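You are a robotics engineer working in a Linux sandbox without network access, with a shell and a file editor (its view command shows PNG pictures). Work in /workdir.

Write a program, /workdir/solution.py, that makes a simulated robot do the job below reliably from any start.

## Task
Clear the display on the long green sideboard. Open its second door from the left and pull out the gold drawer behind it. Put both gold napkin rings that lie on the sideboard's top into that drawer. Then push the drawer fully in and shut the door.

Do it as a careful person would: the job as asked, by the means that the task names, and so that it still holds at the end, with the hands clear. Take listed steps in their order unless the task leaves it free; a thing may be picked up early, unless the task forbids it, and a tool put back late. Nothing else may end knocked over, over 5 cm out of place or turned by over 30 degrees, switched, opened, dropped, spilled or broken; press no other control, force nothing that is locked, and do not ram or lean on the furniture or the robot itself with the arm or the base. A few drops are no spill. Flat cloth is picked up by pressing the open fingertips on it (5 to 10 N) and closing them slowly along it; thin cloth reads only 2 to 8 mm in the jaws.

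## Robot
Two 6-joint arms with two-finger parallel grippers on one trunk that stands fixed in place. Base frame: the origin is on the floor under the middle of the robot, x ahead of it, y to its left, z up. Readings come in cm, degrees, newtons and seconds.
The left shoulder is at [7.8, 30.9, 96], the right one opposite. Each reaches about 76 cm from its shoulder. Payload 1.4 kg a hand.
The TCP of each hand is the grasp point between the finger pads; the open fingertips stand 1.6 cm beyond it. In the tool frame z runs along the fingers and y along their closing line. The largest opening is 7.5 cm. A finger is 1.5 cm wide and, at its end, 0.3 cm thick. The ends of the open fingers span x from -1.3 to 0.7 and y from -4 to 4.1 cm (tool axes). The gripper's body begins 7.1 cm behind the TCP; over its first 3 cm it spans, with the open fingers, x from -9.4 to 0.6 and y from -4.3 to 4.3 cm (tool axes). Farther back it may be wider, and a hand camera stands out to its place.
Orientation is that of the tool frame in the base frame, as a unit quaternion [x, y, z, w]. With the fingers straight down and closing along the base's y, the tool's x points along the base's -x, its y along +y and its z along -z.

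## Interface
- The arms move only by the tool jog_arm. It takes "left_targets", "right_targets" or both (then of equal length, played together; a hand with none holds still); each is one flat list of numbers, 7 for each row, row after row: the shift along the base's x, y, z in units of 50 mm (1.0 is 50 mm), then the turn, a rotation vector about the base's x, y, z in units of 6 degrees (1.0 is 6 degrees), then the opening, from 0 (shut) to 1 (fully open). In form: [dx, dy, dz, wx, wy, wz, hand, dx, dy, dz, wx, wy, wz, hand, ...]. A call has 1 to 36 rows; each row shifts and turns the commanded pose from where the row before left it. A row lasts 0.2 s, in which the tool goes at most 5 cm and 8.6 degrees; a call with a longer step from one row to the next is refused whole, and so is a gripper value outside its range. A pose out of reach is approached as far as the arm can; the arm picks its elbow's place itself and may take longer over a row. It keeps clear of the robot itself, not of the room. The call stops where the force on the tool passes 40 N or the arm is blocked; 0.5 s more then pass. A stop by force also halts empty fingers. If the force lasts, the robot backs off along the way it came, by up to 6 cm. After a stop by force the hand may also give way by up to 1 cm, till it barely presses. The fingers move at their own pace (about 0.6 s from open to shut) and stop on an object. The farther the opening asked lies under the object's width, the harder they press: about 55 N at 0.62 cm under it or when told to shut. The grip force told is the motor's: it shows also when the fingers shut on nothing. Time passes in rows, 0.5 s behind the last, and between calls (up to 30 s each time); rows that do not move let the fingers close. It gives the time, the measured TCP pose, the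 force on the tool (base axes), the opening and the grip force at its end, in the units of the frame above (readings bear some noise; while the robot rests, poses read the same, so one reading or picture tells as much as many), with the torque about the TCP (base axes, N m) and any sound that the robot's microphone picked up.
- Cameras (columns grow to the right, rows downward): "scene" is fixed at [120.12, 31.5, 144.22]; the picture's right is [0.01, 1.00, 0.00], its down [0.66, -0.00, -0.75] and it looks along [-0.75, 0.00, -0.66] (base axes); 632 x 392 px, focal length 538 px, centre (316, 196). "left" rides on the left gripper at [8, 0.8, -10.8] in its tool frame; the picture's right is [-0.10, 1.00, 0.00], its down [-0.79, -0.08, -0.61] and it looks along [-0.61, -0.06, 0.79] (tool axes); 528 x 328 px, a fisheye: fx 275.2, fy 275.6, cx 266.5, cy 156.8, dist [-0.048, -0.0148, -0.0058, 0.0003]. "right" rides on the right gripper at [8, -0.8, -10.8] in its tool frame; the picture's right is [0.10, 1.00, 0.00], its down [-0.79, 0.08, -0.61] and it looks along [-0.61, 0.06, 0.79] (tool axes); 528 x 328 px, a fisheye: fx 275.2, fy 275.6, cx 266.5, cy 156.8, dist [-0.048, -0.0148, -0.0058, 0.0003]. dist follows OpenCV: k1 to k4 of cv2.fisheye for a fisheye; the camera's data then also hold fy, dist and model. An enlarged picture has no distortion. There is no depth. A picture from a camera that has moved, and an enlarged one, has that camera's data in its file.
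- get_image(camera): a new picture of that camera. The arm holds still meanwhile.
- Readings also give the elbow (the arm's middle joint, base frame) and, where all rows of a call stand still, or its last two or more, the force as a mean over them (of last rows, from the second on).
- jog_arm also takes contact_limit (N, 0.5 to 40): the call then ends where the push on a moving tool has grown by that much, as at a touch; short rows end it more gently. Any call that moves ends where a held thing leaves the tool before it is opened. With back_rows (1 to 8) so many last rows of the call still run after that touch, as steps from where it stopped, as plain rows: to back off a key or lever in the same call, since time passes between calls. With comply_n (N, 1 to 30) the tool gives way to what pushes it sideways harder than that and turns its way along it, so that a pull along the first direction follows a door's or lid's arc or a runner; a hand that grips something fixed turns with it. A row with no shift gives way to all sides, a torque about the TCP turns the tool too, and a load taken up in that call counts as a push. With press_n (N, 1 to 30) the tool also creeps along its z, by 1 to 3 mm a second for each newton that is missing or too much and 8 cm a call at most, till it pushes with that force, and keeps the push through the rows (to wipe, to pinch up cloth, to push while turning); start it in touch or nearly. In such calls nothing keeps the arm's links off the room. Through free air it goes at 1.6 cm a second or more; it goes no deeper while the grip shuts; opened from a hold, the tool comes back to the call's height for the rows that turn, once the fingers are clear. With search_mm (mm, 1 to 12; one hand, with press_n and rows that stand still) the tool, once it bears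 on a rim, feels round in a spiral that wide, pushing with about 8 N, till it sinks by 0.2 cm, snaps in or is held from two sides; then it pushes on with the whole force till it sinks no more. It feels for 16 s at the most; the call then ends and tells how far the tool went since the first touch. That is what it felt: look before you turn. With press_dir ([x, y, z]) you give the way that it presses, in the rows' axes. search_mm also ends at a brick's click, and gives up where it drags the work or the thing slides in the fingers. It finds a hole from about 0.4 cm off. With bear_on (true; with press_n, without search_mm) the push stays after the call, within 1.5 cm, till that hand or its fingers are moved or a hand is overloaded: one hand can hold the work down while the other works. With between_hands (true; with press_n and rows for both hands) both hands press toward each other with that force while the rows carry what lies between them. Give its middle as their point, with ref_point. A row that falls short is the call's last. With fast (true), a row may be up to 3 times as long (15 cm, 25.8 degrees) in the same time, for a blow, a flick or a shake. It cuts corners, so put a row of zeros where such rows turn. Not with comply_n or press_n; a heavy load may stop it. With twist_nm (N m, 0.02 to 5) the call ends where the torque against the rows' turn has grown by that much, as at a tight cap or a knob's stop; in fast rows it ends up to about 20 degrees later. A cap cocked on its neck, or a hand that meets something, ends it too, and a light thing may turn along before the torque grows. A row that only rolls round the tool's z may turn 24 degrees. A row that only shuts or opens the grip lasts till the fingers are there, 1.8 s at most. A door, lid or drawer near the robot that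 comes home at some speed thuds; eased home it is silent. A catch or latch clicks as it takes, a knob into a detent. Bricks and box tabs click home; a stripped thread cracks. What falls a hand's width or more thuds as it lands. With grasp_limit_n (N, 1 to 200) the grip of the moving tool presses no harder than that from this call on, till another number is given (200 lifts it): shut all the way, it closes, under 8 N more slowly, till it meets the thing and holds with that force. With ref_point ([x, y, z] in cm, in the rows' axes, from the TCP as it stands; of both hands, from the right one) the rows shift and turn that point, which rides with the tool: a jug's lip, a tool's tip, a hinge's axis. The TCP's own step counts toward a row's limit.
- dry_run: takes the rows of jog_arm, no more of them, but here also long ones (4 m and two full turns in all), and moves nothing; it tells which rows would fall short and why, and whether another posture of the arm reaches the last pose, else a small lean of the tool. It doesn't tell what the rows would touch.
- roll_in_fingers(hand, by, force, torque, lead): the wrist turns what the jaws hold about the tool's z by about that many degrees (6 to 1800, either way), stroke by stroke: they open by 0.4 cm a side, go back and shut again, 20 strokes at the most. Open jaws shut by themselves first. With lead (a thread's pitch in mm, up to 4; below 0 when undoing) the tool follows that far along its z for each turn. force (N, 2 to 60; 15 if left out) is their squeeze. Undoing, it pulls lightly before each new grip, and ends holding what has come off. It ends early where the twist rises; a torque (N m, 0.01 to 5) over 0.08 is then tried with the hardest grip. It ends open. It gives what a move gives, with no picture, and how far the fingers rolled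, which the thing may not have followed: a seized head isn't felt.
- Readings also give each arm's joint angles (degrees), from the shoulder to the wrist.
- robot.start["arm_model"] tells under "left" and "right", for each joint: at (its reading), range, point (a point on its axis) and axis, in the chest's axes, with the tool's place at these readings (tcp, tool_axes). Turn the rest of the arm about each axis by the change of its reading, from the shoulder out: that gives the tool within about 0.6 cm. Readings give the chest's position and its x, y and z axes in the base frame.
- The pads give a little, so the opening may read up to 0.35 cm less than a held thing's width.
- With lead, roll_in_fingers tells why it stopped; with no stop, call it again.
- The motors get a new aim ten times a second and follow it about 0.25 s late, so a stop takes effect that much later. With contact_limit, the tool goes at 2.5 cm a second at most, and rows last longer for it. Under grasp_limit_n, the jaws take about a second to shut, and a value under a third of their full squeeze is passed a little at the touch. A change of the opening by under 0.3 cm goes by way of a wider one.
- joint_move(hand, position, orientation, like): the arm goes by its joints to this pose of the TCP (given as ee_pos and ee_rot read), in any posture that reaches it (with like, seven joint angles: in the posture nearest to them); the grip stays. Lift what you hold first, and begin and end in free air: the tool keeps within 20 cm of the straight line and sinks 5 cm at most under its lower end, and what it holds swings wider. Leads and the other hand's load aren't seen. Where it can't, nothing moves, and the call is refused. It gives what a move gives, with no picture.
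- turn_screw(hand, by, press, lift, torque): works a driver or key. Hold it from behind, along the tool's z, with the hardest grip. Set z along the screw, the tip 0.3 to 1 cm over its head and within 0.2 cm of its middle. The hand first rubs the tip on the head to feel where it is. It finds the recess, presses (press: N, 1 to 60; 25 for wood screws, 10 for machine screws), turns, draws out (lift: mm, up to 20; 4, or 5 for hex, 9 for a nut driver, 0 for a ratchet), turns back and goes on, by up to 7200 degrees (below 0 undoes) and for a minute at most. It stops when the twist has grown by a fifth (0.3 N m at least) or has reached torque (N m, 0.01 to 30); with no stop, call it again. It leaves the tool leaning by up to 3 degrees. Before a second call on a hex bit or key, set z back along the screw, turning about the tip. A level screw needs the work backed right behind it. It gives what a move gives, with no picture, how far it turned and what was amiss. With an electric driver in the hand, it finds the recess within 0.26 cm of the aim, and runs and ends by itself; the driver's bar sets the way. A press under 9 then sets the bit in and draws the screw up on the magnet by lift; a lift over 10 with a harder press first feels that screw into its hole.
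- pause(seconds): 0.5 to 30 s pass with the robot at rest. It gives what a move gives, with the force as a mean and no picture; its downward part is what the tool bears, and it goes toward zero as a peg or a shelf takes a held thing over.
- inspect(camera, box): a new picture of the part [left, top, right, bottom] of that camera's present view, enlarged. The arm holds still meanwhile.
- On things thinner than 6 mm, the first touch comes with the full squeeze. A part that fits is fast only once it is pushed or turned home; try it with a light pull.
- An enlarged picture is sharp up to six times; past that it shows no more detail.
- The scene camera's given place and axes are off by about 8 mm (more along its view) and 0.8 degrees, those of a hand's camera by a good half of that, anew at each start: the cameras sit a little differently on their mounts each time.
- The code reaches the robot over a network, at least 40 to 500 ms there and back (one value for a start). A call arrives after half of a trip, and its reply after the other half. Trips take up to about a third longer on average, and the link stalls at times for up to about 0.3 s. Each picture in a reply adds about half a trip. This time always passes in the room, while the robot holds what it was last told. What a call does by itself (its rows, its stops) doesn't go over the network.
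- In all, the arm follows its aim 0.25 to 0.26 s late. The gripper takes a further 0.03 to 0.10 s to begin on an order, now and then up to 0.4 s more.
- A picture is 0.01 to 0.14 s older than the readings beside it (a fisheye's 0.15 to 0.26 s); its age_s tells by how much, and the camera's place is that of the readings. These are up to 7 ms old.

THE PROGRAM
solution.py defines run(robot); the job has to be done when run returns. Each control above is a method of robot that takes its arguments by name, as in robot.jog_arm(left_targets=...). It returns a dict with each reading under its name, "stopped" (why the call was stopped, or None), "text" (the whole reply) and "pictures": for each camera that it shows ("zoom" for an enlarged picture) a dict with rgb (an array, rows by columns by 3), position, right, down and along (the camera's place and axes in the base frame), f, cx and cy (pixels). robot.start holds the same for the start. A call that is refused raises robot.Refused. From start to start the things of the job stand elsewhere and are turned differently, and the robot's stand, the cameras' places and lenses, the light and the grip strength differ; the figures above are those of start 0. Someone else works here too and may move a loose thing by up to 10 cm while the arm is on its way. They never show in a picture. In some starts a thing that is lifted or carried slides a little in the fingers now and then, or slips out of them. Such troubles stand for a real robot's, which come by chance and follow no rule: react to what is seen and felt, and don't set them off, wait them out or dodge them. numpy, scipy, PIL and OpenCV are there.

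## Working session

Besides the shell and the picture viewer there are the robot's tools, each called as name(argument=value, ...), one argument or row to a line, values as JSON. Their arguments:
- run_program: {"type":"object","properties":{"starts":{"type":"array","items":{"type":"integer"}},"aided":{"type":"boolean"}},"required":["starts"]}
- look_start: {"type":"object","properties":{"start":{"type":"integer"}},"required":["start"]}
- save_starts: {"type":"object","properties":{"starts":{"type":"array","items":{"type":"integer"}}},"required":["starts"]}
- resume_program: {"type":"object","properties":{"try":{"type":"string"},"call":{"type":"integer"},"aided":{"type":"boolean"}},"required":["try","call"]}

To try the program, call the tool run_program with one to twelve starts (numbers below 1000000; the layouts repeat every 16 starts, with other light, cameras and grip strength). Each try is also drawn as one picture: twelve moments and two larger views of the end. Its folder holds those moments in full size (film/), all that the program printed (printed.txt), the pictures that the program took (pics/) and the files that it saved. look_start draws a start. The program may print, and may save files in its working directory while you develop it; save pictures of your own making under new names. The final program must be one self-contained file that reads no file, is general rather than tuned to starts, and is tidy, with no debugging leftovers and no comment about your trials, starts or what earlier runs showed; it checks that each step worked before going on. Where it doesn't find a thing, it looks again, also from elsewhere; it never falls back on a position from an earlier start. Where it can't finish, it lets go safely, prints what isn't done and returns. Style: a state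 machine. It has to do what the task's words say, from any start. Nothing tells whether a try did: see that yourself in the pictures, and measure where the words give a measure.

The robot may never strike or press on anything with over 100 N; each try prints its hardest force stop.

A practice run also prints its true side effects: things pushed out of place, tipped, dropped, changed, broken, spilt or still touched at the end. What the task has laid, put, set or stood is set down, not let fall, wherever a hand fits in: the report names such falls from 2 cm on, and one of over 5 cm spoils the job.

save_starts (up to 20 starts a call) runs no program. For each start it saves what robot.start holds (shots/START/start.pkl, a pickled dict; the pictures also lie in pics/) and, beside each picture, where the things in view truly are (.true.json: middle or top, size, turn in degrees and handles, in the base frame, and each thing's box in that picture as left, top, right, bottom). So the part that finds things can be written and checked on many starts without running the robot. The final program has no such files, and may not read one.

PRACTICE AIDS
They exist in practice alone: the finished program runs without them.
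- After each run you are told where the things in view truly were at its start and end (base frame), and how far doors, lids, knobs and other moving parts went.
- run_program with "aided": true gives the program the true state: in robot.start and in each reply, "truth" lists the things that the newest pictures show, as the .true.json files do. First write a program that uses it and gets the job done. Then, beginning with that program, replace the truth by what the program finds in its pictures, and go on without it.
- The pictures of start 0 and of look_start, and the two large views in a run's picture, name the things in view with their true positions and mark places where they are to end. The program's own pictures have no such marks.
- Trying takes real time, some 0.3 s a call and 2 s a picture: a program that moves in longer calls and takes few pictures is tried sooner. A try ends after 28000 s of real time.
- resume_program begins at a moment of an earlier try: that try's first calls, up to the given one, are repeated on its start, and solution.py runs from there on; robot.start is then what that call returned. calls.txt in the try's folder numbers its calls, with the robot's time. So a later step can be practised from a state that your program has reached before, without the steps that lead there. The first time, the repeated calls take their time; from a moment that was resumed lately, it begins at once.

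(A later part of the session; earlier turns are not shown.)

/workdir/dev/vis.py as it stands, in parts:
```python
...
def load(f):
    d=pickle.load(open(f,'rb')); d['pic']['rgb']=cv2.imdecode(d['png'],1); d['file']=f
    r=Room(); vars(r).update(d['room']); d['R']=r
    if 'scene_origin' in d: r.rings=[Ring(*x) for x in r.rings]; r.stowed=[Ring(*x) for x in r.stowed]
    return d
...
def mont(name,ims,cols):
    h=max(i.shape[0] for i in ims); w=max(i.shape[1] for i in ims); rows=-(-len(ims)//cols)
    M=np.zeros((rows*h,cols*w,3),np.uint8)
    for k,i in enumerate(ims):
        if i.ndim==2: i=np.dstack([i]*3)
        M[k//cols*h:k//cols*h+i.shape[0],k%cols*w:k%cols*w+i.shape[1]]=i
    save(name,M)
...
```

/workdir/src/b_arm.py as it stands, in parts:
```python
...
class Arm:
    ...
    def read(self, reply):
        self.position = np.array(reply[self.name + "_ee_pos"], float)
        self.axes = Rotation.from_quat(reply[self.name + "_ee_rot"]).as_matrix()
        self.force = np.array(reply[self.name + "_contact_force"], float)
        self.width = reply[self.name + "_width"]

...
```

```bash
cd /workdir && cat src/d_job.py
```

```text
# ---------------------------------------------------------------- the job

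class Job:
    """The state machine. Each state is a method that gives the name of the next state."""

    # state: (how often it may be entered, the state that follows trouble in it)
    STATES = {
        "find_sideboard": (2, "find_sideboard"),
        "pull_door_ajar": (7, "check_door_open"),
        "swing_door_open": (6, "check_door_open"),
        "check_door_open": (12, "check_door_open"),
        "pull_drawer": (5, "pull_drawer"),
        "find_rings": (20, "find_rings"),
        "pick_ring": (16, "find_rings"),
        "stow_ring": (10, "find_rings"),
        "check_ring": (10, "find_rings"),
        "push_drawer": (4, "check_drawer_in"),
        "check_drawer_in": (5, "push_drawer"),
        "shut_door": (6, "check_door_shut"),
        "check_door_shut": (8, "check_door_shut"),
    }
    STEPS = ["open the door", "pull out the drawer", "put both rings into the drawer",
             "push the drawer in", "shut the door"]

    def __init__(self, robot):
        self.robot, self.room = robot, Room()
        self.arms = [Arm(robot, self.room, name) for name in ("left", "right")]
        self.arms[0].other, self.arms[1].other = self.arms[::-1]
        self.eyes = Eyes(robot, self.room, self.arms)
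        self.busy, self.done = self.arms[0], set()
        self.visits = Counter()
        self.held, self.last_spot = None, None       # the ring in the tool's frame; where it was set down
        self.knob_look = None                        # the arm and the pose that first saw the knob
        self.door_before, self.deeper = None, 0.0

    def run(self):
        state = "find_sideboard"
        while state != "end":
            self.visits[state] += 1
            tries, after_trouble = self.STATES[state]
            if self.visits[state] > tries:
                break
            try:
                state = getattr(self, state)()
            except Trouble as trouble:
                print(f"{state}: {trouble}")
                self.let_go()
                state = after_trouble
        self.let_go()
        for arm in self.arms:
            with suppress(Trouble):
                arm.park()
        missing = [step for step in self.STEPS if step not in self.done]
        print("Not done: " + "; ".join(missing) if missing else "The job is done.")

    def let_go(self):
        """Set down what is held, open the fingers and draw the hands back."""
        arm = self.busy
        with suppress(Trouble):
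            if self.held and arm.width > 1.5:
                centre = arm.position + arm.axes @ self.held.centre
                drop = centre[2] - half_height(arm.axes @ self.held.axis) - self.room.floor_under(centre)
                arm.follow(arm.position - (drop + 0.6) * UP, arm.axes, 2.5, contact_limit=25)
            self.held = None
            if arm.opening < arm.width - 0.5:
                arm.grip(min(arm.width + 2.0, FULL_OPENING))
            for arm in self.arms:
                arm.retreat()

    def find_sideboard(self):
        def found():
            return any(self.eyes.find_front(camera) for camera in ("scene", "left", "right"))

        seen = found()
        for swing in (0, 45, -45, 90):
            if not seen:
                for arm in self.arms:
                    arm.go(arm.home + [swing, 0, 0, 0, 0, 0], FULL_OPENING)
                seen = found()
        if not seen:
            raise Trouble("the sideboard is not seen")
        for arm in self.arms[::-1]:
            arm.park()
        self.room.rings, _ = self.eyes.survey(self.eyes.view("scene"))
        return "pull_door_ajar"

    # the door

    def pull_pose(self, angle, tilt):
        """The tool with its fingers beside the pull and their backs at the door's face."""
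        axes = aim(self.room.yaw + 90 + angle, tilt)
        gap = 0.15 + 0.015 * np.maximum(36.0 - tilt, 0.0)
        corner = self.room.on_door(vectors(0.0, DOOR_FRONT_N - gap, DOOR_TOP_Z - 0.8), angle)
        return corner - axes @ [-1.3, 0.0, 1.6], axes

    def pull_door_ajar(self):
        room, tilts, plans = self.room, np.arange(17.0, 60.0, 4.0), []
        for arm in self.arms:
            position, axes = self.pull_pose(room.door, tilts)
            cost = arm.strain(position - 9 * axes[..., 2], axes, 6.0) + np.abs(tilts - 38) / 5
            for angle in (room.door, 13.0, 16.0, 19.0, 23.0):
                with supposing(room, door=angle):
                    cost = cost + arm.strain(*self.pull_pose(angle, tilts), 4.0, ("door", "pull", "other pull")) / 3
                if angle >= 13:
                    plans.append((cost.min() + (23 - angle), arm, tilts[cost.argmin()], angle))
        cost, arm, tilt, goal = min(plans, key=lambda plan: plan[0])
        if not np.isfinite(cost):
            raise Trouble("the door's pull is out of reach")
        self.busy = arm
        position, axes = self.pull_pose(room.door, tilt)
        ahead = axes[:, 2]
        arm.travel(position - 9 * ahead, axes, 6.0)
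        for stand_off, within in ((3.5, 0.5), (1.2, 0.3)):
            shift = self.eyes.measure_pulls(arm)
            room.shift(shift * [1, 1, 0])
            if np.linalg.norm(shift[:2]) > 1.8:
                return "pull_door_ajar"
            position = self.pull_pose(room.door, tilt)[0] + shift[2] * UP
            arm.move(position - stand_off * ahead, axes, 5.0)
            arm.settle(position - stand_off * ahead, within)
        arm.follow(position + 0.2 * ahead + 0.3 * heading(room.yaw + 90 + room.door), axes, 2.5, contact_limit=22)
        if abs(arm.grip(0.0) - PULL_WIDTH) > 0.5:
            raise Trouble("the fingers missed the door's pull")
        for angles in np.array_split(np.linspace(room.door, goal, 21)[1:], [3]):
            positions, turns = self.pull_pose(angles, tilt)
            arm.move(positions + shift[2] * UP, turns, 4.0)
            room.door = angles[-1]
        arm.grip(5.5)
        away = arm.position - 3 * arm.axes[:, 2]
        arm.move([away, away - arm.axes[:, 2] + 5 * UP], speed=6.0)
        return "check_door_open"

    def pushing_poses(self, arm, angle, way):
        """Tool poses, with their costs, in which the shut fingers touch the door at this angle.

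        Way is 1 for its inner face, to open it, and -1 for its outer face, to shut it.
        """
        room = self.room
        radius, swing, tilt, dip = grid([24, 30, 36, 41], np.arange(-60, 61, 15),
                                        [5, 15, 25, 35, 45, 53, 60, 66, 71], [3.0, 1.6, 0.5])
        spot = room.on_door(vectors(HINGE[0] - radius, DOOR_BACK_N if way > 0 else DOOR_FRONT_N, 0.0), angle)
        push = heading(room.yaw + angle - 90 * way)
        axes = aim(arm.bearing(spot) + swing, tilt)
        fingers = finger_spheres(0.0, 0.25)
        offsets = fingers[:, :3] @ np.swapaxes(axes, -1, -2)
        lows, leads = offsets[..., 2] - fingers[:, 3], offsets @ push + fingers[:, 3]
        lows -= (lowest := lows.min(1))[:, None]

        def lead(depth):
            return np.where(lows < depth[:, None], leads, -np.inf).max(1)

        position = spot - lead(dip)[:, None] * push + (DOOR_TOP_Z - dip - lowest)[:, None] * UP
        with supposing(room, door=angle):
            cost = arm.strain(position, axes, 0.0, ("door",))
        cost += 1.5 * (lead(dip + 1) - lead(dip)) + 1.5 * (3 - dip) ** 2 + (41 - radius) / 12 + (swing / 50) ** 2
        return position, axes, cost

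    def plan_push(self, arm, angles, way):
        """The best way for this arm to push the door through as many of the angles as it can."""
        steps = [self.pushing_poses(arm, angle, way) for angle in angles]
        position, axes, cost = steps[0]
        cost += arm.strain(position + 5 * UP, axes, 0.0, ("door",))
        chain, total = cheapest_chain([step[2] for step in steps], [arm.solve(*step[:2]) for step in steps], 0.012)
        return (np.array([step[0][k] for step, k in zip(steps, chain)]),
                np.array([step[1][k] for step, k in zip(steps, chain)]), total)

    def widest_opening(self):
        """The door is opened only as far as a hand can fetch it back from."""
        for angle in np.arange(90.0, 76.0, -1.0):
            if any(np.isfinite(self.pushing_poses(arm, angle + 1.5, -1)[2]).any() for arm in self.arms):
                break
        return angle

    def push_door(self, goal, way):
        """Swing the door toward the goal with the fingertips, which reach down over its top edge."""
        room, plans = self.room, []
        count = max(2, int(abs(goal - room.door) / 4.5) + 1)
        for arm in self.arms:
            for margin in (6.0, 3.0, 1.0, -1.0):
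                angles = np.linspace(room.door - way * margin, goal, count + 1)
                positions, axes, cost = self.plan_push(arm, angles, way)
                if len(positions) > 1:
                    reached = angles[len(positions) - 1]
                    plans.append((cost + 12 * abs(goal - reached) - 8 * margin, arm, positions, axes, reached))
                    break
        if not plans:
            raise Trouble("the door is out of reach")
        _, arm, positions, axes, reached = min(plans, key=lambda plan: plan[0])
        self.busy, self.door_before = arm, room.door
        positions = positions - self.deeper * UP
        arm.travel(positions[0] + 6 * UP, axes[0], 0.0)
        arm.settle(positions[0] + 6 * UP, 0.5)
        arm.follow(positions[0], axes[0], 2.5, contact_limit=25)
        arm.settle(positions[0], 0.7, 1)
        if arm.position[2] > positions[0, 2] + 1.5:
            raise Trouble("the fingers did not get down beside the door")
        push = heading(room.yaw + reached - 90 * way)
        for first in range(1, len(positions) - 1, 4):
            last = min(first + 4, len(positions) - 1)
            arm.move(positions[first:last], axes[first:last], 4.0)
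            arm.trim[2] = np.clip(arm.trim[2] + 0.7 * (positions[last - 1] - arm.position)[2], -2, 2)
        if reached > 0:
            arm.move(positions[-1], axes[-1], 2.0)
        else:
            self.press_home(arm, positions[-1], axes[-1], push)
        room.door = reached
        arm.move([arm.position - 2 * push, arm.position - 2.5 * push + 7 * UP], speed=6.0)

    @staticmethod
    def press_home(arm, position, axes, push):
        """Ease a door or drawer to about this pose and on, until it yields no more."""
        for beyond in (0.0, 1.0, 1.8, 2.6, 3.4, 4.2):
            before, limit = arm.position, np.clip(25 + arm.force @ push, 10, 25)
            stopped = arm.follow(position + beyond * push, axes, 0.7, contact_limit=float(limit))
            if dot(arm.position - before, push) < 0.3 and (stopped or dot(arm.command - arm.position, push) > 1.3):
                return
        raise Trouble("no stop was felt")

    def swing_door_open(self):
        self.push_door(self.widest_opening(), 1)
        return "check_door_open"

    def check_door(self):
        """Look at the door. If the fingers passed over it, they go deeper next time."""
        room, seen = self.room, self.eyes.measure_door()
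        if self.door_before is not None and abs(seen - room.door) > 5 and abs(seen - self.door_before) < 5:
            self.deeper = min(self.deeper + 0.7, 2.1)
        self.door_before = None
        room.door = max((seen + room.door) / 2 if seen > 10 and abs(seen - room.door) < 6 else seen, 0.0)

    def check_door_open(self):
        self.check_door()
        if self.room.door < 10:
            return "pull_door_ajar"
        if self.room.door < min(self.widest_opening() - 4, 83.0):
            return "swing_door_open"
        self.done.add("open the door")
        return "pull_drawer"

    def shut_door(self):
        self.push_door(0.0, -1)
        return "check_door_shut"

    def check_door_shut(self):
        self.check_door()
        if self.room.door > 0.8:
            return "shut_door"
        self.done.add("shut the door")
        return "end"

    # the drawer

    def knob_pose(self, drawn, axes):
        """The tool with the knob's head between the ends of its pads."""
        return self.room.knob_at(drawn) - axes @ [-0.3, 0.0, 0.5]

    def plan_pull(self, stops):
        room, plans = self.room, []
        swing, tilt = grid(np.arange(-40, 41, 5), np.arange(55, 86, 5))
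        axes = aim(room.yaw + 90 + swing, tilt)
        for arm in self.arms:
            costs = []
            for drawn in stops:
                with supposing(room, drawer=drawn):
                    costs.append(arm.strain(self.knob_pose(drawn, axes), axes, 3.0, ("knob", "drawer", "carcass"))
                                 + (swing / 25) ** 2)
            costs[0] += arm.strain(self.knob_pose(stops[0], axes) - 7 * axes[..., 2], axes, 4.5)
            costs[0] += np.where(abs(swing) > 25, np.inf, (swing / 10) ** 2 + ((tilt - 75) / 8) ** 2)
            joints = [arm.solve(self.knob_pose(drawn, axes), axes) for drawn in stops]
            chain, cost = cheapest_chain(costs, joints, 0.03)
            if len(chain) == len(stops):
                plans.append((cost, arm, axes[chain]))
        if not plans:
            raise Trouble("the drawer's knob is out of reach")
        return min(plans, key=lambda plan: plan[0])[1:]

    def pull_drawer(self):
        room = self.room
        travel = np.clip(4.5 + 2.0 * np.tan(np.radians(min(room.door, 88.0))), 19.0, 24.0)
        if room.drawer > travel - 4:
            self.done.add("pull out the drawer")
            self.eyes.survey(self.eyes.look_at(room.drawer_middle(), room.yaw + 90))
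            return "find_rings"
        stops = np.linspace(room.drawer, travel, 7)
        arm, axes = self.plan_pull(stops)
        self.busy, ahead = arm, axes[0][:, 2]
        position = self.knob_pose(stops[0], axes[0])
        arm.travel(position - 7 * ahead, axes[0], 4.5)
        for stand_off, within in ((3.5, 0.4), (1.2, 0.3)):
            knob = self.eyes.measure_knob(arm)
            if stand_off < 2 and self.knob_look is None:
                self.knob_look = arm, arm.position, axes[0], knob[1]
            if room.drawer:
                room.drawer = max(room.knob[1] - knob[1], 0.0)
            room.knob = knob + [0.0, room.drawer, 0.0]
            position = self.knob_pose(room.drawer, axes[0])
            arm.move(position - stand_off * ahead, axes[0], 5.0)
            arm.settle(position - stand_off * ahead, within)
        arm.follow(position + 0.7 * ahead, axes[0], 2.5, contact_limit=20)
        if not 0.6 < arm.grip(0.0) < 2.4:
            raise Trouble("the fingers missed the knob")
        start = room.local(arm.position)[1]
        stops = np.linspace(room.drawer, max(travel, room.drawer), len(axes))
        arm.follow(self.knob_pose(stops, axes)[1:], axes[1:], 4.0)
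        room.drawer += start - room.local(arm.position)[1]
        arm.grip(4.5)
        arm.move(arm.position - 3.5 * arm.axes[:, 2], speed=5.0)
        drawn = room.knob[1] - self.eyes.measure_knob(arm)[1]
        if abs(drawn - room.drawer) > 2:
            room.drawer = max(drawn, 0.0)
        arm.move(arm.position + 8 * UP, speed=8.0)
        return "pull_drawer"

    def push_drawer(self):
        room, plans = self.room, []
        room.rings, room.stowed, room.coasters = [], [], []
        stops = np.linspace(room.drawer + 3, 0.0, 8)
        aside, swing, tilt = grid([-10, -6, 6, 10], np.arange(-45, 46, 15), np.arange(45, 86, 10))
        axes = aim(room.yaw + 90 + swing, tilt)

        def pose(drawn):
            spot = room.point(vectors(KNOB[0] + aside, DRAWER_FRONT_N - drawn, KNOB[2] - 0.6))
            return spot - axes @ [-0.5, 0.0, 1.7]

        for arm in self.arms:
            costs = []
            for drawn in stops:
                with supposing(room, drawer=min(drawn, room.drawer)):
                    costs.append(arm.strain(pose(drawn), axes, 0.0, ("drawer", "drawer floor", "carcass"))
                                 + (swing / 30) ** 2 + ((tilt - 75) / 20) ** 2)
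            costs[0] += arm.strain(pose(stops[0] + 3) + 3 * UP, axes, 0.0)
            for choice in np.unique(aside):
                chain, cost = cheapest_chain([np.where(aside == choice, c, np.inf) for c in costs],
                                             [arm.solve(pose(drawn), axes) for drawn in stops], 0.02)
                if len(chain) == len(stops):
                    plans.append((cost, arm, np.array([pose(d)[k] for d, k in zip(stops, chain)]), axes[chain]))
        if not plans:
            raise Trouble("the drawer's front is out of reach")
        _, arm, positions, axes = min(plans, key=lambda plan: plan[0])
        self.busy, inward = arm, heading(room.yaw + 90)
        arm.travel(positions[0] - 3 * inward + 3 * UP, axes[0], 0.0)
        arm.move(positions[0], axes[0], 5.0)
        arm.settle(positions[0], 0.5)
        try:
            arm.move(positions[1:-1], axes[1:-1], 3.5)
            arm.trim[2] += positions[-2, 2] - arm.position[2]
            self.press_home(arm, positions[-1], axes[-1], inward)
        finally:
            room.drawer = np.clip(dot(positions[-1] - arm.position, inward), 0.0, room.drawer)
        arm.move(arm.position - 6 * inward, speed=6.0)
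        return "check_drawer_in"

    def check_drawer_in(self):
        """The knob must be seen as far in as it was before the drawer was pulled."""
        room, (arm, position, axes, shut) = self.room, self.knob_look
        self.busy, ahead = arm, axes[:, 2]
        position = position - room.drawer * heading(room.yaw + 90) * (room.drawer > 1.5)
        arm.travel(position - 3 * ahead, axes, 4.5)
        arm.move(position, axes, 5.0)
        arm.settle(position, 0.4)
        room.drawer = max(shut - self.eyes.measure_knob(arm)[1], 0.0)
        arm.move(position - 3 * ahead, axes, 6.0)
        if room.drawer > 0.9:
            return "push_drawer"
        self.done.add("push the drawer in")
        return "shut_door"

    # the rings

    def find_rings(self):
        """Look from one place after another, until a ring is found to pick up or both lie in the drawer."""
        room = self.room
        for view in self.eyes.viewpoints():
            on_top, inside = self.eyes.survey(view)
            strays = [ring for ring in inside
                      if all(gap_between(ring.centre, other.centre) > 3.6 for other in room.stowed)]
            on_top = on_top if len(inside) < RING_COUNT else []
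            room.rings = [room.on_floor(ring) for ring in on_top + strays]
            if any(np.isfinite(self.plan_pick(ring)[0]) for ring in room.rings):
                return "pick_ring"
            room.stowed += room.rings[len(on_top):]
            if len(inside) >= RING_COUNT:
                break
        else:
            if len(room.stowed) < RING_COUNT:
                print("a ring is not seen anywhere within reach")
                return "push_drawer"
        self.done.add("put both rings into the drawer")
        return "push_drawer"

    @staticmethod
    def ring_pose(ring, axes, short):
        """The tool with its pads on both sides of a ring and their ends just over the floor.

        At the end of the arm's reach it stays short of that, and so much higher.
        """
        height = ring.centre[2] - half_height(ring.axis) + 0.5 - 1.3 * axes[..., 2, 2] - 1.0 * axes[..., 2, 0]
        grasp = vectors(-0.3 - 0.5 * short, 0.0, 0.3 + short)
        return vectors(*ring.centre[:2], height) - (axes @ grasp[..., None])[..., 0]

    def plan_pick(self, ring):
        """The cost of the best grasp of this ring, with its arm, the tool's axes and how short it stays.

        A grasp that stays too short still serves to look at the ring from near by.
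        """
        room, plans = self.room, []
        swing, tilt, short = grid(np.arange(-90, 91, 10), np.arange(0, 76, 3), [0.0, 0.4, 0.8, 1.1, 2.2, 3.5])
        with supposing(room, rings=[other for other in room.rings if other is not ring]):
            for arm in self.arms:
                axes = aim(arm.bearing(ring.centre) + swing, tilt)
                position = self.ring_pose(ring, axes, short)
                cost = arm.strain(position, axes, 6.8, ("top", "drawer floor", "coaster"))
                for away, opening in ((4 * UP, 5.0), (self.ring_stand_off(ring, axes), 6.8)):
                    cost += arm.strain(position + away, axes, opening) / 2
                cost += (swing / 40) ** 2 + 12 * short + 100 * np.maximum(short - 0.8, 0)
                if ring.axis[2] > 0.5:
                    cost += ((tilt - 30) / 14) ** 2
                else:
                    cost += 200 * (axes[..., 1] @ ring.axis) ** 2 + np.minimum(tilt, abs(tilt - 60) + 6) / 2
                k = cost.argmin()
                plans.append((cost[k], ring, arm, axes[k], short[k]))
        return min(plans, key=lambda plan: plan[0])

    @staticmethod
    def ring_stand_off(ring, axes):
        """From where the ring is looked at: behind the grasp, and with the camera over the top's edge."""
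        if ring.centre[2] < TOP_Z:
            return 9.0 * UP
        return (2.0 + 13.0 * np.maximum(0.57 + axes[..., 2, 2:], 0.0)) * UP - 6.0 * axes[..., 2]

    def pick_ring(self):
        room = self.room
        cost, ring, arm, axes, short = min(map(self.plan_pick, room.rings), key=lambda plan: plan[0])
        if not np.isfinite(cost):
            raise Trouble("a ring is out of reach")
        self.busy, stand_off = arm, self.ring_stand_off(ring, axes)
        leeway = 2.0 if arm.solve(self.ring_pose(ring, axes, short), axes)[2] > 35 else 0.7
        arm.travel(self.ring_pose(ring, axes, short) + stand_off, axes, 6.8)
        room.rings = [other for other in room.rings if other is not ring]
        seen = self.eyes.measure_ring(arm, ring)
        if seen is None:
            return "find_rings"
        if gap_between(seen.centre, ring.centre) > leeway or abs(seen.axis @ ring.axis) < 0.9 or short > 1.5:
            room.rings = room.rings + [room.on_floor(seen)]
            return "pick_ring"
        position = self.ring_pose(seen, axes, short) + 0.45 * stand_off
        arm.move(position, axes, 6.0)
        arm.settle(position, 0.4)
        ring = self.eyes.measure_ring(arm, seen)
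        if ring is None or gap_between(seen.centre, ring.centre) > 2.0:
            arm.retreat()
            return "find_rings"
        position = self.ring_pose(ring, axes, short)
        arm.follow(position, axes, 2.5, contact_limit=22)
        arm.settle(position, 0.4, 2)
        if np.linalg.norm(arm.position - position) > 1.3:
            raise Trouble("the fingers did not get around the ring")
        if not 2.0 < arm.grip(0.0) < 5.2:
            arm.grip(6.8)
            raise Trouble("the fingers missed the ring")
        self.held = Ring(arm.axes.T @ (ring.centre - arm.position) * [1, 0, 1], arm.axes.T @ ring.axis)
        return "stow_ring"

    def plan_stow(self, arm):
        """A free place in the drawer, as the pose that sets the held ring down there as flat as can be."""
        room, held = self.room, self.held
        gripped = np.degrees(np.arctan2(-arm.axes[2, 0], -arm.axes[2, 2]))
        u, depth, swing, tilt = grid(np.arange(12, 30, 2.1), np.arange(5, 14, 1.5), np.arange(-60, 61, 15),
                                     [t for t in gripped + np.arange(-60, 61, 10) if -8 < t < 66])
        spots = room.point(vectors(u, DRAWER_FRONT_N - room.drawer + depth, DRAWER_FLOOR_Z))
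        axes = aim(arm.bearing(spots) + swing, tilt)
        spots[:, 2] += half_height(axes @ held.axis)
        positions = spots - axes @ held.centre
        above = positions + (TOP_Z + 4 - DRAWER_FLOOR_Z) * UP
        cost = arm.strain(positions + 0.4 * UP, axes, 6.0, ("drawer floor",))
        cost += (arm.strain(above, axes, 5.0) + arm.strain((positions + above) / 2, axes, 5.0)) / 2
        gaps = distances(spots, [s for s in room.solids() if s[0] in ("ring", "coaster", "drawer")]).min(1)
        gaps = np.minimum(gaps, TOP_EDGE_N - room.local(spots)[:, 1])
        cost += np.where(gaps > RING_RADIUS + 0.8, np.maximum(5.5 - gaps, 0) ** 2, np.inf)
        cost += np.maximum(np.abs(u - np.mean(DRAWER_U)) - 4.0, 0) ** 2
        lean = np.degrees(np.arccos(np.minimum(np.abs(axes @ held.axis)[:, 2], 1.0)))
        cost += (np.minimum(lean, 60) / 8) ** 2 + (swing / 40) ** 2 + gap_between(above, arm.position) / 15
        k = cost.argmin()
        if not np.isfinite(cost[k]):
            raise Trouble("no free place in the drawer is in reach")
        return spots[k], positions[k], axes[k]

    def plan_carry(self, arm, goal, goal_axes):
        """Poses that keep the ring low and over the top or the drawer, up to just above the goal."""
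        room, plans = self.room, []
        u, n, z = room.local(arm.position)
        inward = -heading(arm.bearing(arm.position)) * (arm.joints[2] < 30)
        for lift in (4.0, 6.5, 9.0, 14.0, 17.0):
            corners = [arm.position + lift * UP + inward, np.r_[goal[:2], z + lift]]
            if z > TOP_Z:
                corners.insert(1, room.point([np.clip(u, 6.0, 35.0), np.clip(n, 6.0, 9.0), z + lift]))
            share = np.r_[0.0, np.cumsum(np.linalg.norm(np.diff(corners, axis=0), axis=1) + 0.01)]
            t = np.linspace(0.0, 1.0, 15)
            positions = vectors(*(np.interp(t * share[-1], share, c) for c in np.transpose(corners)))
            turn = np.radians(turn_between(arm.axes, goal_axes))
            axes = Rotation.from_rotvec(np.outer(t, turn)).as_matrix() @ arm.axes
            joints = arm.solve(positions - 1.2 * UP, axes)
            beyond = np.maximum(np.maximum(JOINT_LOW + 3 - joints, joints - JOINT_HIGH + 3), 0).max()
            gap = arm.clearance(joints, 4.4, arm.other.joints).min()
            plans.append((lift + 10 * max(1.5 - gap, 0) + beyond, positions, axes))
        return min(plans, key=lambda plan: plan[0])[1:]

    def stow_ring(self):
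        arm = self.busy
        spot, goal, goal_axes = self.plan_stow(arm)
        positions, axes = self.plan_carry(arm, goal, goal_axes)
        arm.trim = np.zeros(3)
        arm.move(positions[0], axes[0], 6.0)
        arm.move(np.vstack([positions[1:], goal + 2 * UP]), np.concatenate([axes[1:], [goal_axes]]), 10.0)
        arm.settle(goal + 2 * UP, 0.7, 1)
        arm.follow(goal - 0.8 * UP, goal_axes, 2.5, contact_limit=15)
        if arm.position[2] > goal[2] + 1.0:
            arm.follow(goal - 1.2 * UP, goal_axes, 2.0, contact_limit=22)
        if arm.width < 1.5:
            raise Trouble("the ring slipped out of the fingers")
        arm.grip(arm.width + 1.6)
        self.held, self.last_spot = None, spot
        arm.move(goal + 11 * UP, goal_axes, 8.0)
        return "check_ring"

    def check_ring(self):
        """The ring must be seen where it was set down. One that stays on its side is left so in the end."""
        _, inside = self.eyes.survey(self.eyes.look_at(self.last_spot))
        for ring in inside:
            if gap_between(ring.centre, self.last_spot) < 3.5:
                if ring.axis[2] > 0.5 or self.visits["check_ring"] > RING_COUNT + 1:
                    self.room.stowed.append(self.room.on_floor(ring))
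                break
        return "find_rings"


def run(robot):
    Job(robot).run()
```

```bash
cd /workdir && ls dev runs | head -150; cat dev/mk.sh dev/vis.py dev/t_tip.py dev/sum.sh dev/part.sh dev/show.py; cat dev/log*.py
```

```text
dev:
c_truth.py
crop.py
e1.py
e2.py
e3.py
e4.py
fake.py
lib0.py
m1.py
m2.py
m3.py
mk.sh
model.py
mont.py
part.sh
reach.py
show.py
sub.py
sum.sh
t1.py
t9.py
t_cal.py
t_front.py
t_hand.py
t_knob.py
t_lamp.py
t_obel.py
t_pull.py
t_ring.py
t_route.py
t_tip.py
t_top.py
view0.py
vis.py
w_log.py

runs:
002_start1
003_start0
004_start1
005_start1
006_start1
007_start0
007_start3
010_start17
010_start26
011_start19
011_start20
011_start25
011_start26
012_start16
012_start18
012_start21
012_start22
012_start25
012_start26
013_start0
013_start23
013_start24
013_start27
013_start28
013_start29
013_start3
013_start30
013_start31
#!/bin/bash
cd /workdir
case $1 in
 dev) cat src/a_head.py src/b_arm.py src/c_view.py src/c_eyes.py src/d_job.py dev/w_log.py $2 > solution.py;;
 final) cat src/a_head.py src/b_arm.py src/c_view.py src/c_eyes.py src/d_job.py > solution.py;;
esac
python3 -c "import ast;ast.parse(open('solution.py').read())"
import pickle,glob,sys,json,os
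import numpy as np, cv2
exec(open('/workdir/src/a_head.py').read())
np.set_printoptions(precision=2, suppress=True, linewidth=200)
def load(f):
    d=pickle.load(open(f,'rb')); d['pic']['rgb']=cv2.imdecode(d['png'],1); d['file']=f
    r=Room(); vars(r).update(d['room']); d['R']=r
    if 'scene_origin' in d: r.rings=[Ring(*x) for x in r.rings]; r.stowed=[Ring(*x) for x in r.stowed]
    return d
def save(name,rgb): cv2.imwrite(name,np.ascontiguousarray(rgb[...,::-1]))
def mont(name,ims,cols):
    h=max(i.shape[0] for i in ims); w=max(i.shape[1] for i in ims); rows=-(-len(ims)//cols)
    M=np.zeros((rows*h,cols*w,3),np.uint8)
    for k,i in enumerate(ims):
        if i.ndim==2: i=np.dstack([i]*3)
        M[k//cols*h:k//cols*h+i.shape[0],k%cols*w:k%cols*w+i.shape[1]]=i
    save(name,M)
def shot(k):
    st=pickle.load(open(f'/workdir/shots/{k}/start.pkl','rb')); T={}
    for c in ['scene','left','right']:
        for t in json.load(open(f'/workdir/shots/{k}/pics/000_{c}.true.json'))['things']: T[(t['name'],tuple(t['centre']))]=t
    T=list(T.values()); R=Room(); d=[t for t in T if 'second' in t['name']]
    if d:
        d=d[0]; R.origin=np.array(d['handles'][0])*[1,1,0]; R.yaw=float(np.round(np.degrees(np.arctan2(*(np.array(d['pivot'])-R.origin)[[1,0]]))/45)*45)
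    return st,T,R
__name__='x'
exec(open('/workdir/dev/vis.py').read()); exec(open('/workdir/src/c_view.py').read())
ims=[]
for a in ['013_start24:90','013_start27:58','011_start19:72','012_start26:72','012_start18:68','012_start21:62','012_start26:47','012_start18:16']:
    r,k=a.split(':'); d=load(glob.glob(f'runs/{r}/v{int(k):03d}_*')[0]); V=View(d['pic']); c=d['cam']; st=d['state']
    p=np.array(st[c+'_ee_pos']); A=Rotation.from_quat(st[c+'_ee_rot']).as_matrix(); w=st[c+'_width']
    print(a,c,w,'f',V.focal,V.centre,'cam in tool',(A.T@(V.position-p)).round(2),(A.T@V.axes[:,2]).round(3))
    K=3; x0,y0=160,90
    im=cv2.resize((255*(d['pic']['rgb'][y0:y0+120,x0:x0+220]/255.)**.6).astype(np.uint8),None,fx=K,fy=K,interpolation=cv2.INTER_CUBIC)
    for s in(-1,1):
        for P,col in (([(0.7,s*w/2,z) for z in np.arange(1.6,-5,-.4)],(255,0,255)),([(0.7,s*(w/2+.3),1.6)],(255,0,0)),([(x,s*w/2,1.6) for x in np.arange(-1.3,.6,.4)],(0,255,255))):
            for q in V.project(p+np.array(P)@A.T): cv2.circle(im,tuple(np.round((q+.5-[x0,y0])*K).astype(int)),2,col,-1)
    cv2.putText(im,a[4:]+c,(4,14),0,.5,(255,255,0),1); ims.append(im)
mont('v/a.png',ims,2)
#!/bin/bash
# compact log: perception, anomalies
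for r in "$@"; do echo "#### $r"; grep -E "^!!|^ -- (door|measure|ring|survey)|\['" runs/$r/log.txt | sed -E "s/\(\(\[/[/g; s/\]\), 'flat'\)/]/g; s/\(\[/[/g; s/\]\)/]/g; s/  +/ /g; s/\[ /[/g; s/ ,/,/g; s/ \]/]/g; s/([0-9]\.[0-9]{2})[0-9]+/\1/g; s/\[0. 0. 1.\]//" | cut -c1-210; done
#!/bin/bash
# part.sh run from to : compact log lines between call numbers
awk -v a=$2 -v b=$3 '{ if (match($0,/#[0-9]+/)) n=substr($0,RSTART+1,RLENGTH-1)+0; if (n>=a && n<=b && $1!="end") print }' runs/$1/log.txt | sed -E "s/\(\(\[/[/g; s/\]\), 'flat'\)/]/g; s/\(\[/[/g; s/\]\)/]/g; s/  +/ /g; s/\[ /[/g; s/ ,/,/g; s/ \]/]/g; s/([0-9]\.[0-9]{2})[0-9]+/\1/g; s/\[0. 0. 1.\]//; s/orn \[.*TRUE/T/" | cut -c1-${4:-150}
__name__='x'
exec(open('/workdir/dev/vis.py').read()); exec(open('/workdir/dev/view0.py').read())
ims=[]
for a in sys.argv[2:]:
    r,n=a.split(':')
    for k in n.split(','):
        f=glob.glob(f'/workdir/runs/{r}/v{int(k):03d}_*')[0]; d=load(f)
        try: im=overlay(d) if os.environ.get('O') else d['pic']['rgb'].copy()
        except Exception as e: im=d['pic']['rgb'].copy()
        cv2.putText(im,f'{r[4:]} {k} {d["cam"]}',(4,14),0,.5,(255,255,0),1); ims.append(im)
mont('/workdir/v/a.png',ims,int(sys.argv[1]))cat: 'dev/log*.py': No such file or directory
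```

```bash
cd /workdir && cat dev/w_log.py dev/fake.py dev/sub.py dev/t_ring.py; cat runs/013_start24/printed.txt | tail -30; ls runs/013_start24 | head -80
```

```text
# ======== dev wrapper: logging
import pickle as _pk, time as _tm, traceback as _tb, builtins as _bi, copy as _cp
np.set_printoptions(precision=2, suppress=True, linewidth=200)
_LOG=[]
def _log(*a):
    with open('log.txt','a') as f: f.write(' '.join(map(str,a)).replace('array','').replace('np.float64','').replace('np.float32','')+'\n')
def print(*a): _log('!!',*a); _bi.print(*a)
def _plain(room):
    d=dict(vars(room)); d['rings']=[tuple(r) for r in room.rings]; d['stowed']=[tuple(r) for r in room.stowed]; return _cp.deepcopy(d)
class _Spy:
    def __init__(s,r): s._r=r; s.start=r.start; s.Refused=getattr(r,'Refused',Exception); s.truth={}; s.last=r.start; s.n=0; s.label=''; s.take(r.start)
    def take(s,o):
        if 'left_ee_pos' in o: s.last=o
        for n in {t['name'] for t in o.get('truth',[]) or []}: s.truth[n]=[t for t in o['truth'] if t['name']==n]
    def __getattr__(s,k):
        f=getattr(s._r,k)
        def g(**kw):
            o=f(**kw); s.n+=1; s.take(o)
            if k=='jog_arm':
                a='left' if 'left_targets' in kw else 'right'
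                ex=[l for l in o['text'].split('\n') if l and not l.startswith(('left_','right_','time','chest','left joints','right joints','stops so far'))]
                s.pending=(o,a,len(kw[a+'_targets'])//7,ex)
            if k in('get_image','inspect'):
                for c,p in o['pictures'].items():
                    d={kk:v for kk,v in p.items() if kk!='rgb'}
                    _pk.dump(dict(pic=d,png=cv2.imencode('.png',p['rgb'])[1],cam=kw['camera'],label=s.label,truth=o.get('truth'),alltruth=dict(s.truth),state={kk:v for kk,v in s.last.items() if kk not in('pictures','truth','text')},
                        room=_plain(_J.room),scene_origin=_J.eyes.scene_origin),open(f'v{s.n:03d}_{s.label}.pkl','wb'))
            return o
        return g
_send=Arm.send
def _send2(s,rows,**kw):
    st=_send(s,rows,**kw); o,a,n,ex=s.robot.pending; r=s.room
    loc=(lambda p:r.local(p)) if r.origin is not None else (lambda p:p)
    _log(f"  #{s.robot.n} {o['time']:.0f}s {a[0]} n={len(rows)}",loc(s.position).round(1),'lag',turned(s.position-s.command,-r.yaw).round(1),'F',turned(s.force,-r.yaw).round(0),'w',s.width,'t%.0f'%np.degrees(np.arccos(-s.axes[2,2])),'e%.0f'%s.joints[2],[e[:330 if 'reach' in e else 60] for e in ex] or '')
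    return st
Arm.send=_send2
def _true(s):
    tr=s.robot.truth; return [tr[n][0]['now'] for n in('second sideboard door','coaster drawer') if n in tr]
def _wrap(cls,name):
    f=getattr(cls,name)
    def g(s,*a,**k):
        t=_tm.process_time()
        if cls is Job: _log('==',name,f'#{s.robot.n}'); s.robot.label=name
        out='raised'
        try: out=f(s,*a,**k); return out
        finally:
            R=s.room
            if cls is Job: _log('   end',name,f'cpu {_tm.process_time()-t:.1f}','door %.1f drawer %.1f'%(R.door,R.drawer),'true',_true(s))
            elif name=='survey' and out!='raised':
                _log(f' -- survey #{s.robot.n}',[[(R.local(r.centre).round(1),'flat' if r.axis[2]>.5 else 'SIDE %.0f'%(np.degrees(np.arctan2(r.axis[1],r.axis[0]))-R.yaw)) for r in l] for l in out],'orn',[R.local(o)[:2].round() for o in R.ornaments],'co',[R.local(o)[:2].round() for o in R.coasters],'TRUE',[R.local(np.array(t['centre'])).round(1) for t in s.robot.truth.get('napkin ring',[])])
            elif name=='measure_ring' and isinstance(out,Ring): _log(f' -- ring #{s.robot.n}',R.local(out.centre).round(1),out.axis.round(1),'orn',[R.local(o)[:2].round() for o in R.ornaments],'TRUE',[R.local(np.array(t['centre'])).round(1) for t in s.robot.truth.get('napkin ring',[])])
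            else: _log(f' -- {name} #{s.robot.n}',out,_true(s) if name=='door_angle' else (R.origin,R.yaw) if name in('find_front','measure_pulls') else '')
    setattr(cls,name,g)
for _n in Job.STATES: _wrap(Job,_n)
for _n in 'find_front measure_pulls door_angle measure_knob survey measure_ring'.split(): _wrap(Eyes,_n)
def run(robot):
    global _J
    _J=Job(_Spy(robot))
    try: _J.run()
    except Exception: print(_tb.format_exc()[-900:])
# kinematic dry run of the planners with a perfect fake robot
import pickle,json,sys,time,numpy as np
src=''.join(open(f).read() for f in ['src/a_head.py','src/b_arm.py','src/c_view.py','src/c_eyes.py','src/d_job.py']); exec(src)
np.set_printoptions(precision=1, suppress=True, linewidth=200)
class Fake:
    Refused=RuntimeError
    def __init__(s,st): s.start=st; s.s={k:v for k,v in st.items()}; s.state=''; s.log=[]
    def jog_arm(s,**kw):
        a='left' if 'left_targets' in kw else 'right'; rows=np.reshape(kw[a+'_targets'],(-1,7)); arm=J.arms[a=='right']
        p=np.array(s.s[a+'_ee_pos']);R=Rotation.from_quat(s.s[a+'_ee_rot']); Q=[]
        for r in rows:
            assert np.linalg.norm(r[:3])<=1 and np.linalg.norm(r[3:6])<=8.6/6
            p=p+5*r[:3];R=Rotation.from_rotvec(np.radians(6*r[3:6]))*R; Q.append(arm.solve(p,R.as_matrix()))
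        Q=np.array(Q); m=np.minimum(Q-JOINT_LOW,JOINT_HIGH-Q).min(0)
        if (m<[1,1,3,1,1,1]).any(): print('     !! margin',s.state,a,m)
        w=rows[-1,6]*7.5
        if w==0: w={'pull_door_ajar':3.4,'pull_drawer':1.7,'pick_ring':4.3,'stow_ring':4.3}.get(s.state,0)
        s.s[a+'_ee_pos']=p;s.s[a+'_ee_rot']=R.as_quat();s.s[a+'_width']=w; s.log.append((a,Q[-1],R.as_matrix()))
        return dict(s.s,stopped=None,text='')
Real=Eyes
class Eyes(Real):
    def view(s,c): return None
    def find_front(s,c): s.room.origin=ORG*[1,1,0]+np.r_[RNG.normal(size=2)*NOISE,0]; s.room.yaw=YAW+RNG.normal()*NOISE; s.room.ornaments=list(ORN); return True
    def measure_pulls(s,arm): return np.zeros(3)
    def measure_ring(s,arm,ring): return ring
    def door_angle(s,v): return s.room.door
    def measure_knob(s,arm): return KNOB-[0,s.room.drawer if s.robot.state!='check_drawer_in' else 0,0]
    def survey(s,v):
        if s.robot.state=='check_ring':
            k=np.argmin([np.linalg.norm(r.centre-J.picked) for r in RINGS]); RINGS[k]=Ring(J.last_spot,UP)
        s.room.coasters=[s.room.point([u,17.8-s.room.drawer,64.4]) for u in (4.8,36.6)] if s.room.drawer>5 else []
        return [r for r in RINGS if r.centre[2]>75],[r for r in RINGS if r.centre[2]<75]
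Job.press_home=staticmethod(lambda arm,position,axes,push: arm.follow(position,axes))
def wrap(n):
    f=getattr(Job,n)
    def g(s):
        s.robot.state=n; t=time.time(); s.robot.log=[]
        if n=='stow_ring': s.picked=s.busy.position
        try: return f(s)
        finally:
            L=s.robot.log
            if L and VERB and n!='find_sideboard': print(f'  {n:16s}',L[-1][0],f'{time.time()-t:.1f}s door {s.room.door:.0f} drawer {s.room.drawer:.0f} tilts',[int(np.degrees(np.arctan2(-l[2][2,0],-l[2][2,2]))) for l in L][-7:],'elbow min %.0f'%min(l[1][2] for l in L))
    setattr(Job,n,g)
for n in Job.STATES: wrap(n)
import os
VERB=int(os.environ.get('V',0)); NOISE=float(os.environ.get('N',0)); RNG=np.random.default_rng(int(os.environ.get('S',0)))
def setup(k):
    global ORG,YAW,RINGS,ORN
    st=pickle.load(open(f'shots/{k}/start.pkl','rb')); T={}
    for c in ['scene','left','right']:
        for t in json.load(open(f'shots/{k}/pics/000_{c}.true.json'))['things']: T[(t['name'],tuple(t['centre']))]=t
    d=[t for t in T.values() if 'second' in t['name']][0]; ORG=np.array(d['handles'][0]); YAW=float(np.round(np.degrees(np.arctan2(*(np.array(d['pivot'])-ORG)[[1,0]]))/45)*45)
    RINGS=[Ring(np.array(t['centre']),UP) for t in T.values() if 'ring' in t['name']]; ORN=[np.array(t['centre']) for t in T.values() if 'obel' in t['name']]
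    if k%16==10: ORN=[ORG*[1,1,0]+turned([-10,23,78.],YAW)]
    return st
if __name__=='__main__':
  for k in map(int,sys.argv[1:]):
    st=setup(k); print('start',k,end=' '); J=Job(Fake(st)); J.run()
def sub(f,*pairs):
    f='/workdir/src/'+f; s=open(f).read()
    for a,b in pairs:
        assert s.count(a)==1,(f,a,s.count(a))
        s=s.replace(a,b)
    open(f,'w').write(s)
__name__='x'
exec(open('/workdir/dev/t_cal.py').read())
ims=[]
for r in sys.argv[1:]:
  out=[]
  for f in sorted(glob.glob(f'runs/{r}/v*_*ring*.pkl')):
    d=load(f); room=d['R']
    if d['cam']=='scene' or not d['truth']: continue
    view=View(d['pic']); E=Eyes(None,room,[])
    for t in d['truth']:
        if t['name']!='napkin ring': continue
        c=np.array(t['centre']); px=view.project(c)
        if not(15<px[0]<510 and 15<px[1]<310): continue
        seeds=view.blobs(view.gold,c+patch(3.5,.35)@view.frame(c),RING_RADIUS,.1,most=1)
        if not seeds: continue
        sc,ring=E.fit_ring(view,seeds[0])
        if sc<.55: continue
        R0=np.linalg.norm(c-view.position); R1=np.linalg.norm(ring.centre-view.position)
        el=np.degrees(np.arcsin((view.position[2]-c[2])/R0))
        e=view.frame(c)@(ring.centre-c)
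        out.append('%s%s R%.0f el%.0f %+.1f%% (%+.1f %+.1f) s%.2f%s'%(os.path.basename(f)[1:4],d['cam'][0],R0,el,100*(R1/R0-1),e[0],e[1],sc,'' if ring.axis[2]>.5 else 'SIDE'))
        if d['label']=='pick_ring' and R0<19: ims.append(crop(d,view,[ring.centre+ring_shape(ring.axis)],np.array([60,50]),3))
  print(r); print(' | '.join(out[:12]))
mont('/workdir/v/a.png',ims[:12],4)
pick_ring: the fingers missed the ring
pick_ring: the fingers missed the ring
pick_ring: the fingers missed the ring
pick_ring: the fingers missed the ring
a ring is not seen anywhere within reach
Not done: put both rings into the drawer
calls.txt
film
film.png
log.txt
pics
printed.txt
solution.py
v002_find_sideboard.pkl
v006_find_sideboard.pkl
v009_pull_door_ajar.pkl
v012_pull_door_ajar.pkl
v023_check_door_open.pkl
v036_check_door_open.pkl
v040_pull_drawer.pkl
v044_pull_drawer.pkl
v052_pull_drawer.pkl
v056_pull_drawer.pkl
v058_find_rings.pkl
v061_pick_ring.pkl
v064_pick_ring.pkl
v076_check_ring.pkl
v078_find_rings.pkl
v080_find_rings.pkl
v083_find_rings.pkl
v086_pick_ring.pkl
v090_pick_ring.pkl
v095_find_rings.pkl
v099_pick_ring.pkl
v102_pick_ring.pkl
v105_pick_ring.pkl
v111_find_rings.pkl
v113_find_rings.pkl
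v116_pick_ring.pkl
v120_pick_ring.pkl
v126_find_rings.pkl
v128_find_rings.pkl
v131_pick_ring.pkl
v134_pick_ring.pkl
v137_pick_ring.pkl
v141_pick_ring.pkl
v147_find_rings.pkl
v149_find_rings.pkl
v152_find_rings.pkl
v155_find_rings.pkl
v158_find_rings.pkl
v161_find_rings.pkl
v164_find_rings.pkl
v167_find_rings.pkl
v170_find_rings.pkl
v173_find_rings.pkl
v176_find_rings.pkl
v189_check_drawer_in.pkl
v205_check_door_shut.pkl
```

View /workdir/v/a.png

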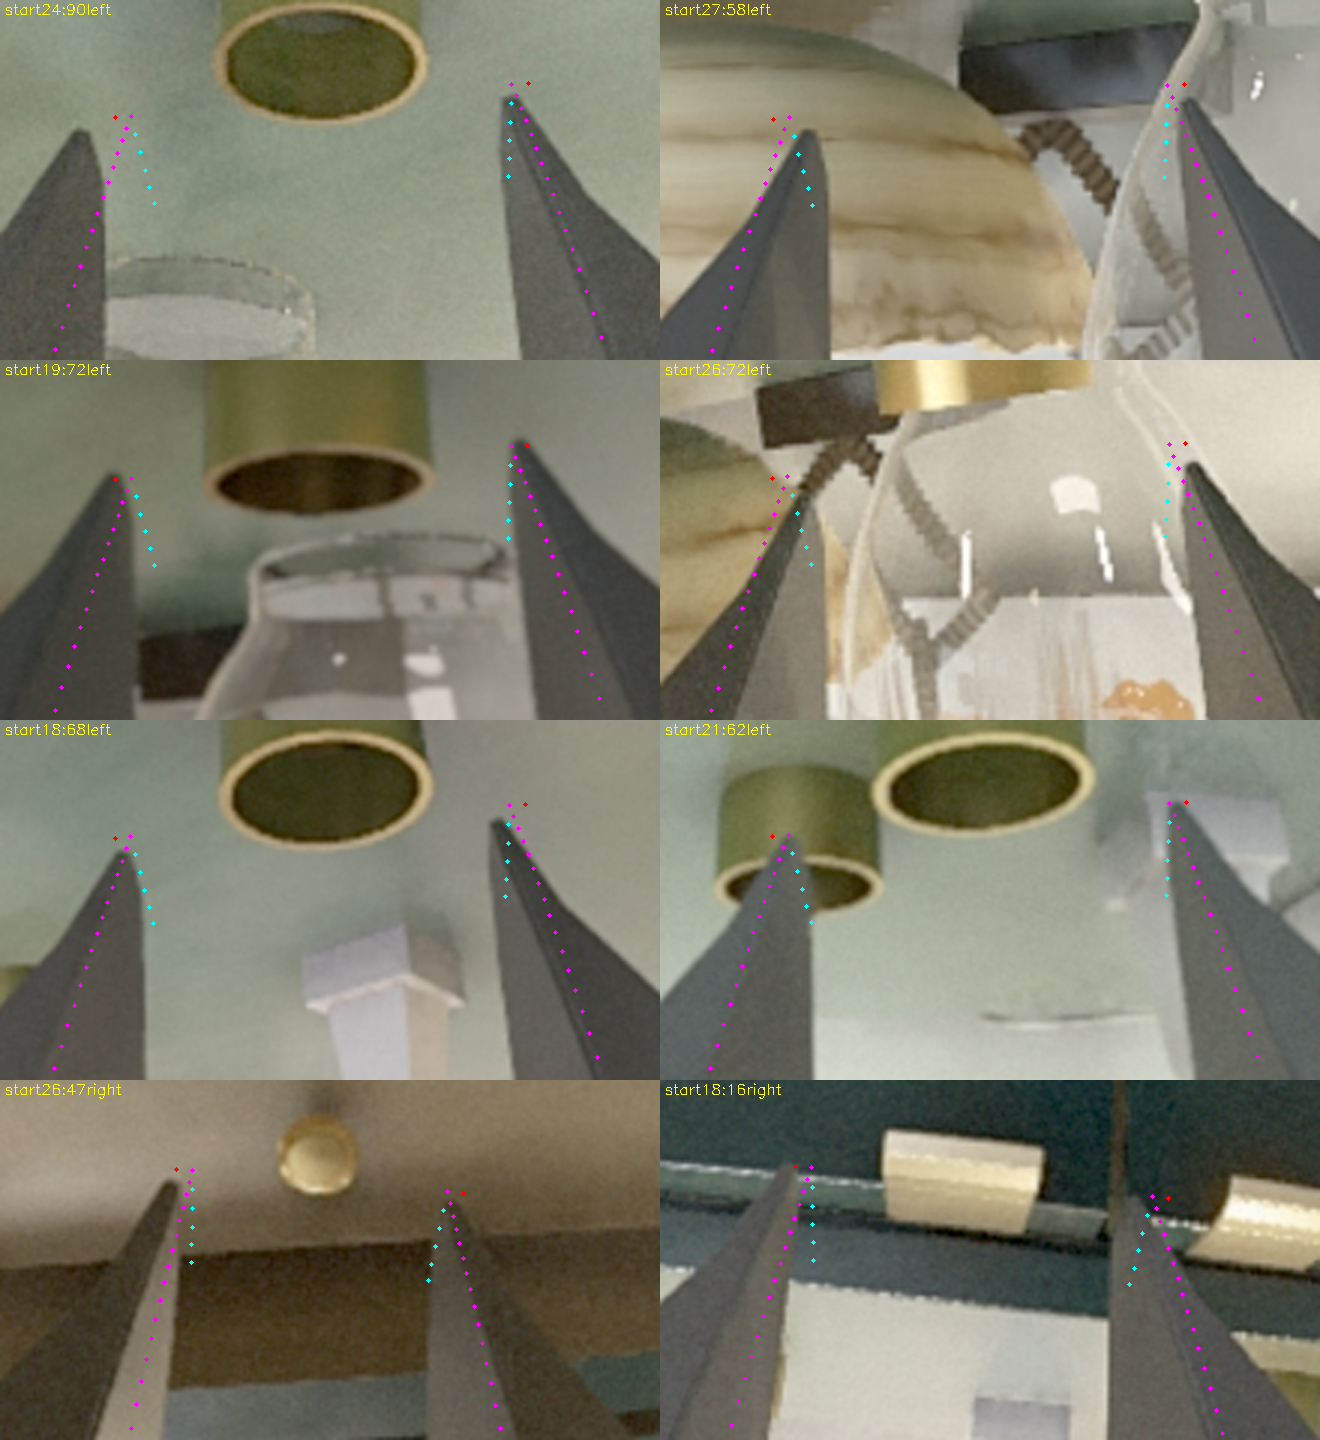

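```bash
cd /workdir && cat > dev/t_f1.py <<'E'
__name__='x'
exec(open('/workdir/dev/vis.py').read()); exec(open('/workdir/src/c_view.py').read())
A={'left':[],'right':[]}
for k in range(56):
    st=pickle.load(open(f'shots/{k}/start.pkl','rb'))
    for c in A: A[c].append(np.asarray(st['pictures'][c]['rgb']))
g=lambda x:(255*(x/255.)**.6).astype(np.uint8)
ims=[g(np.median(A['left'],0)),g(np.median(A['right'],0))]+[g(A[c][k]) for c,k in (('left',24),('right',24),('left',3),('right',7))]
mont('v/a.png',ims,2)
E
python3 dev/t_f1.py
```

```text
(no output)
```

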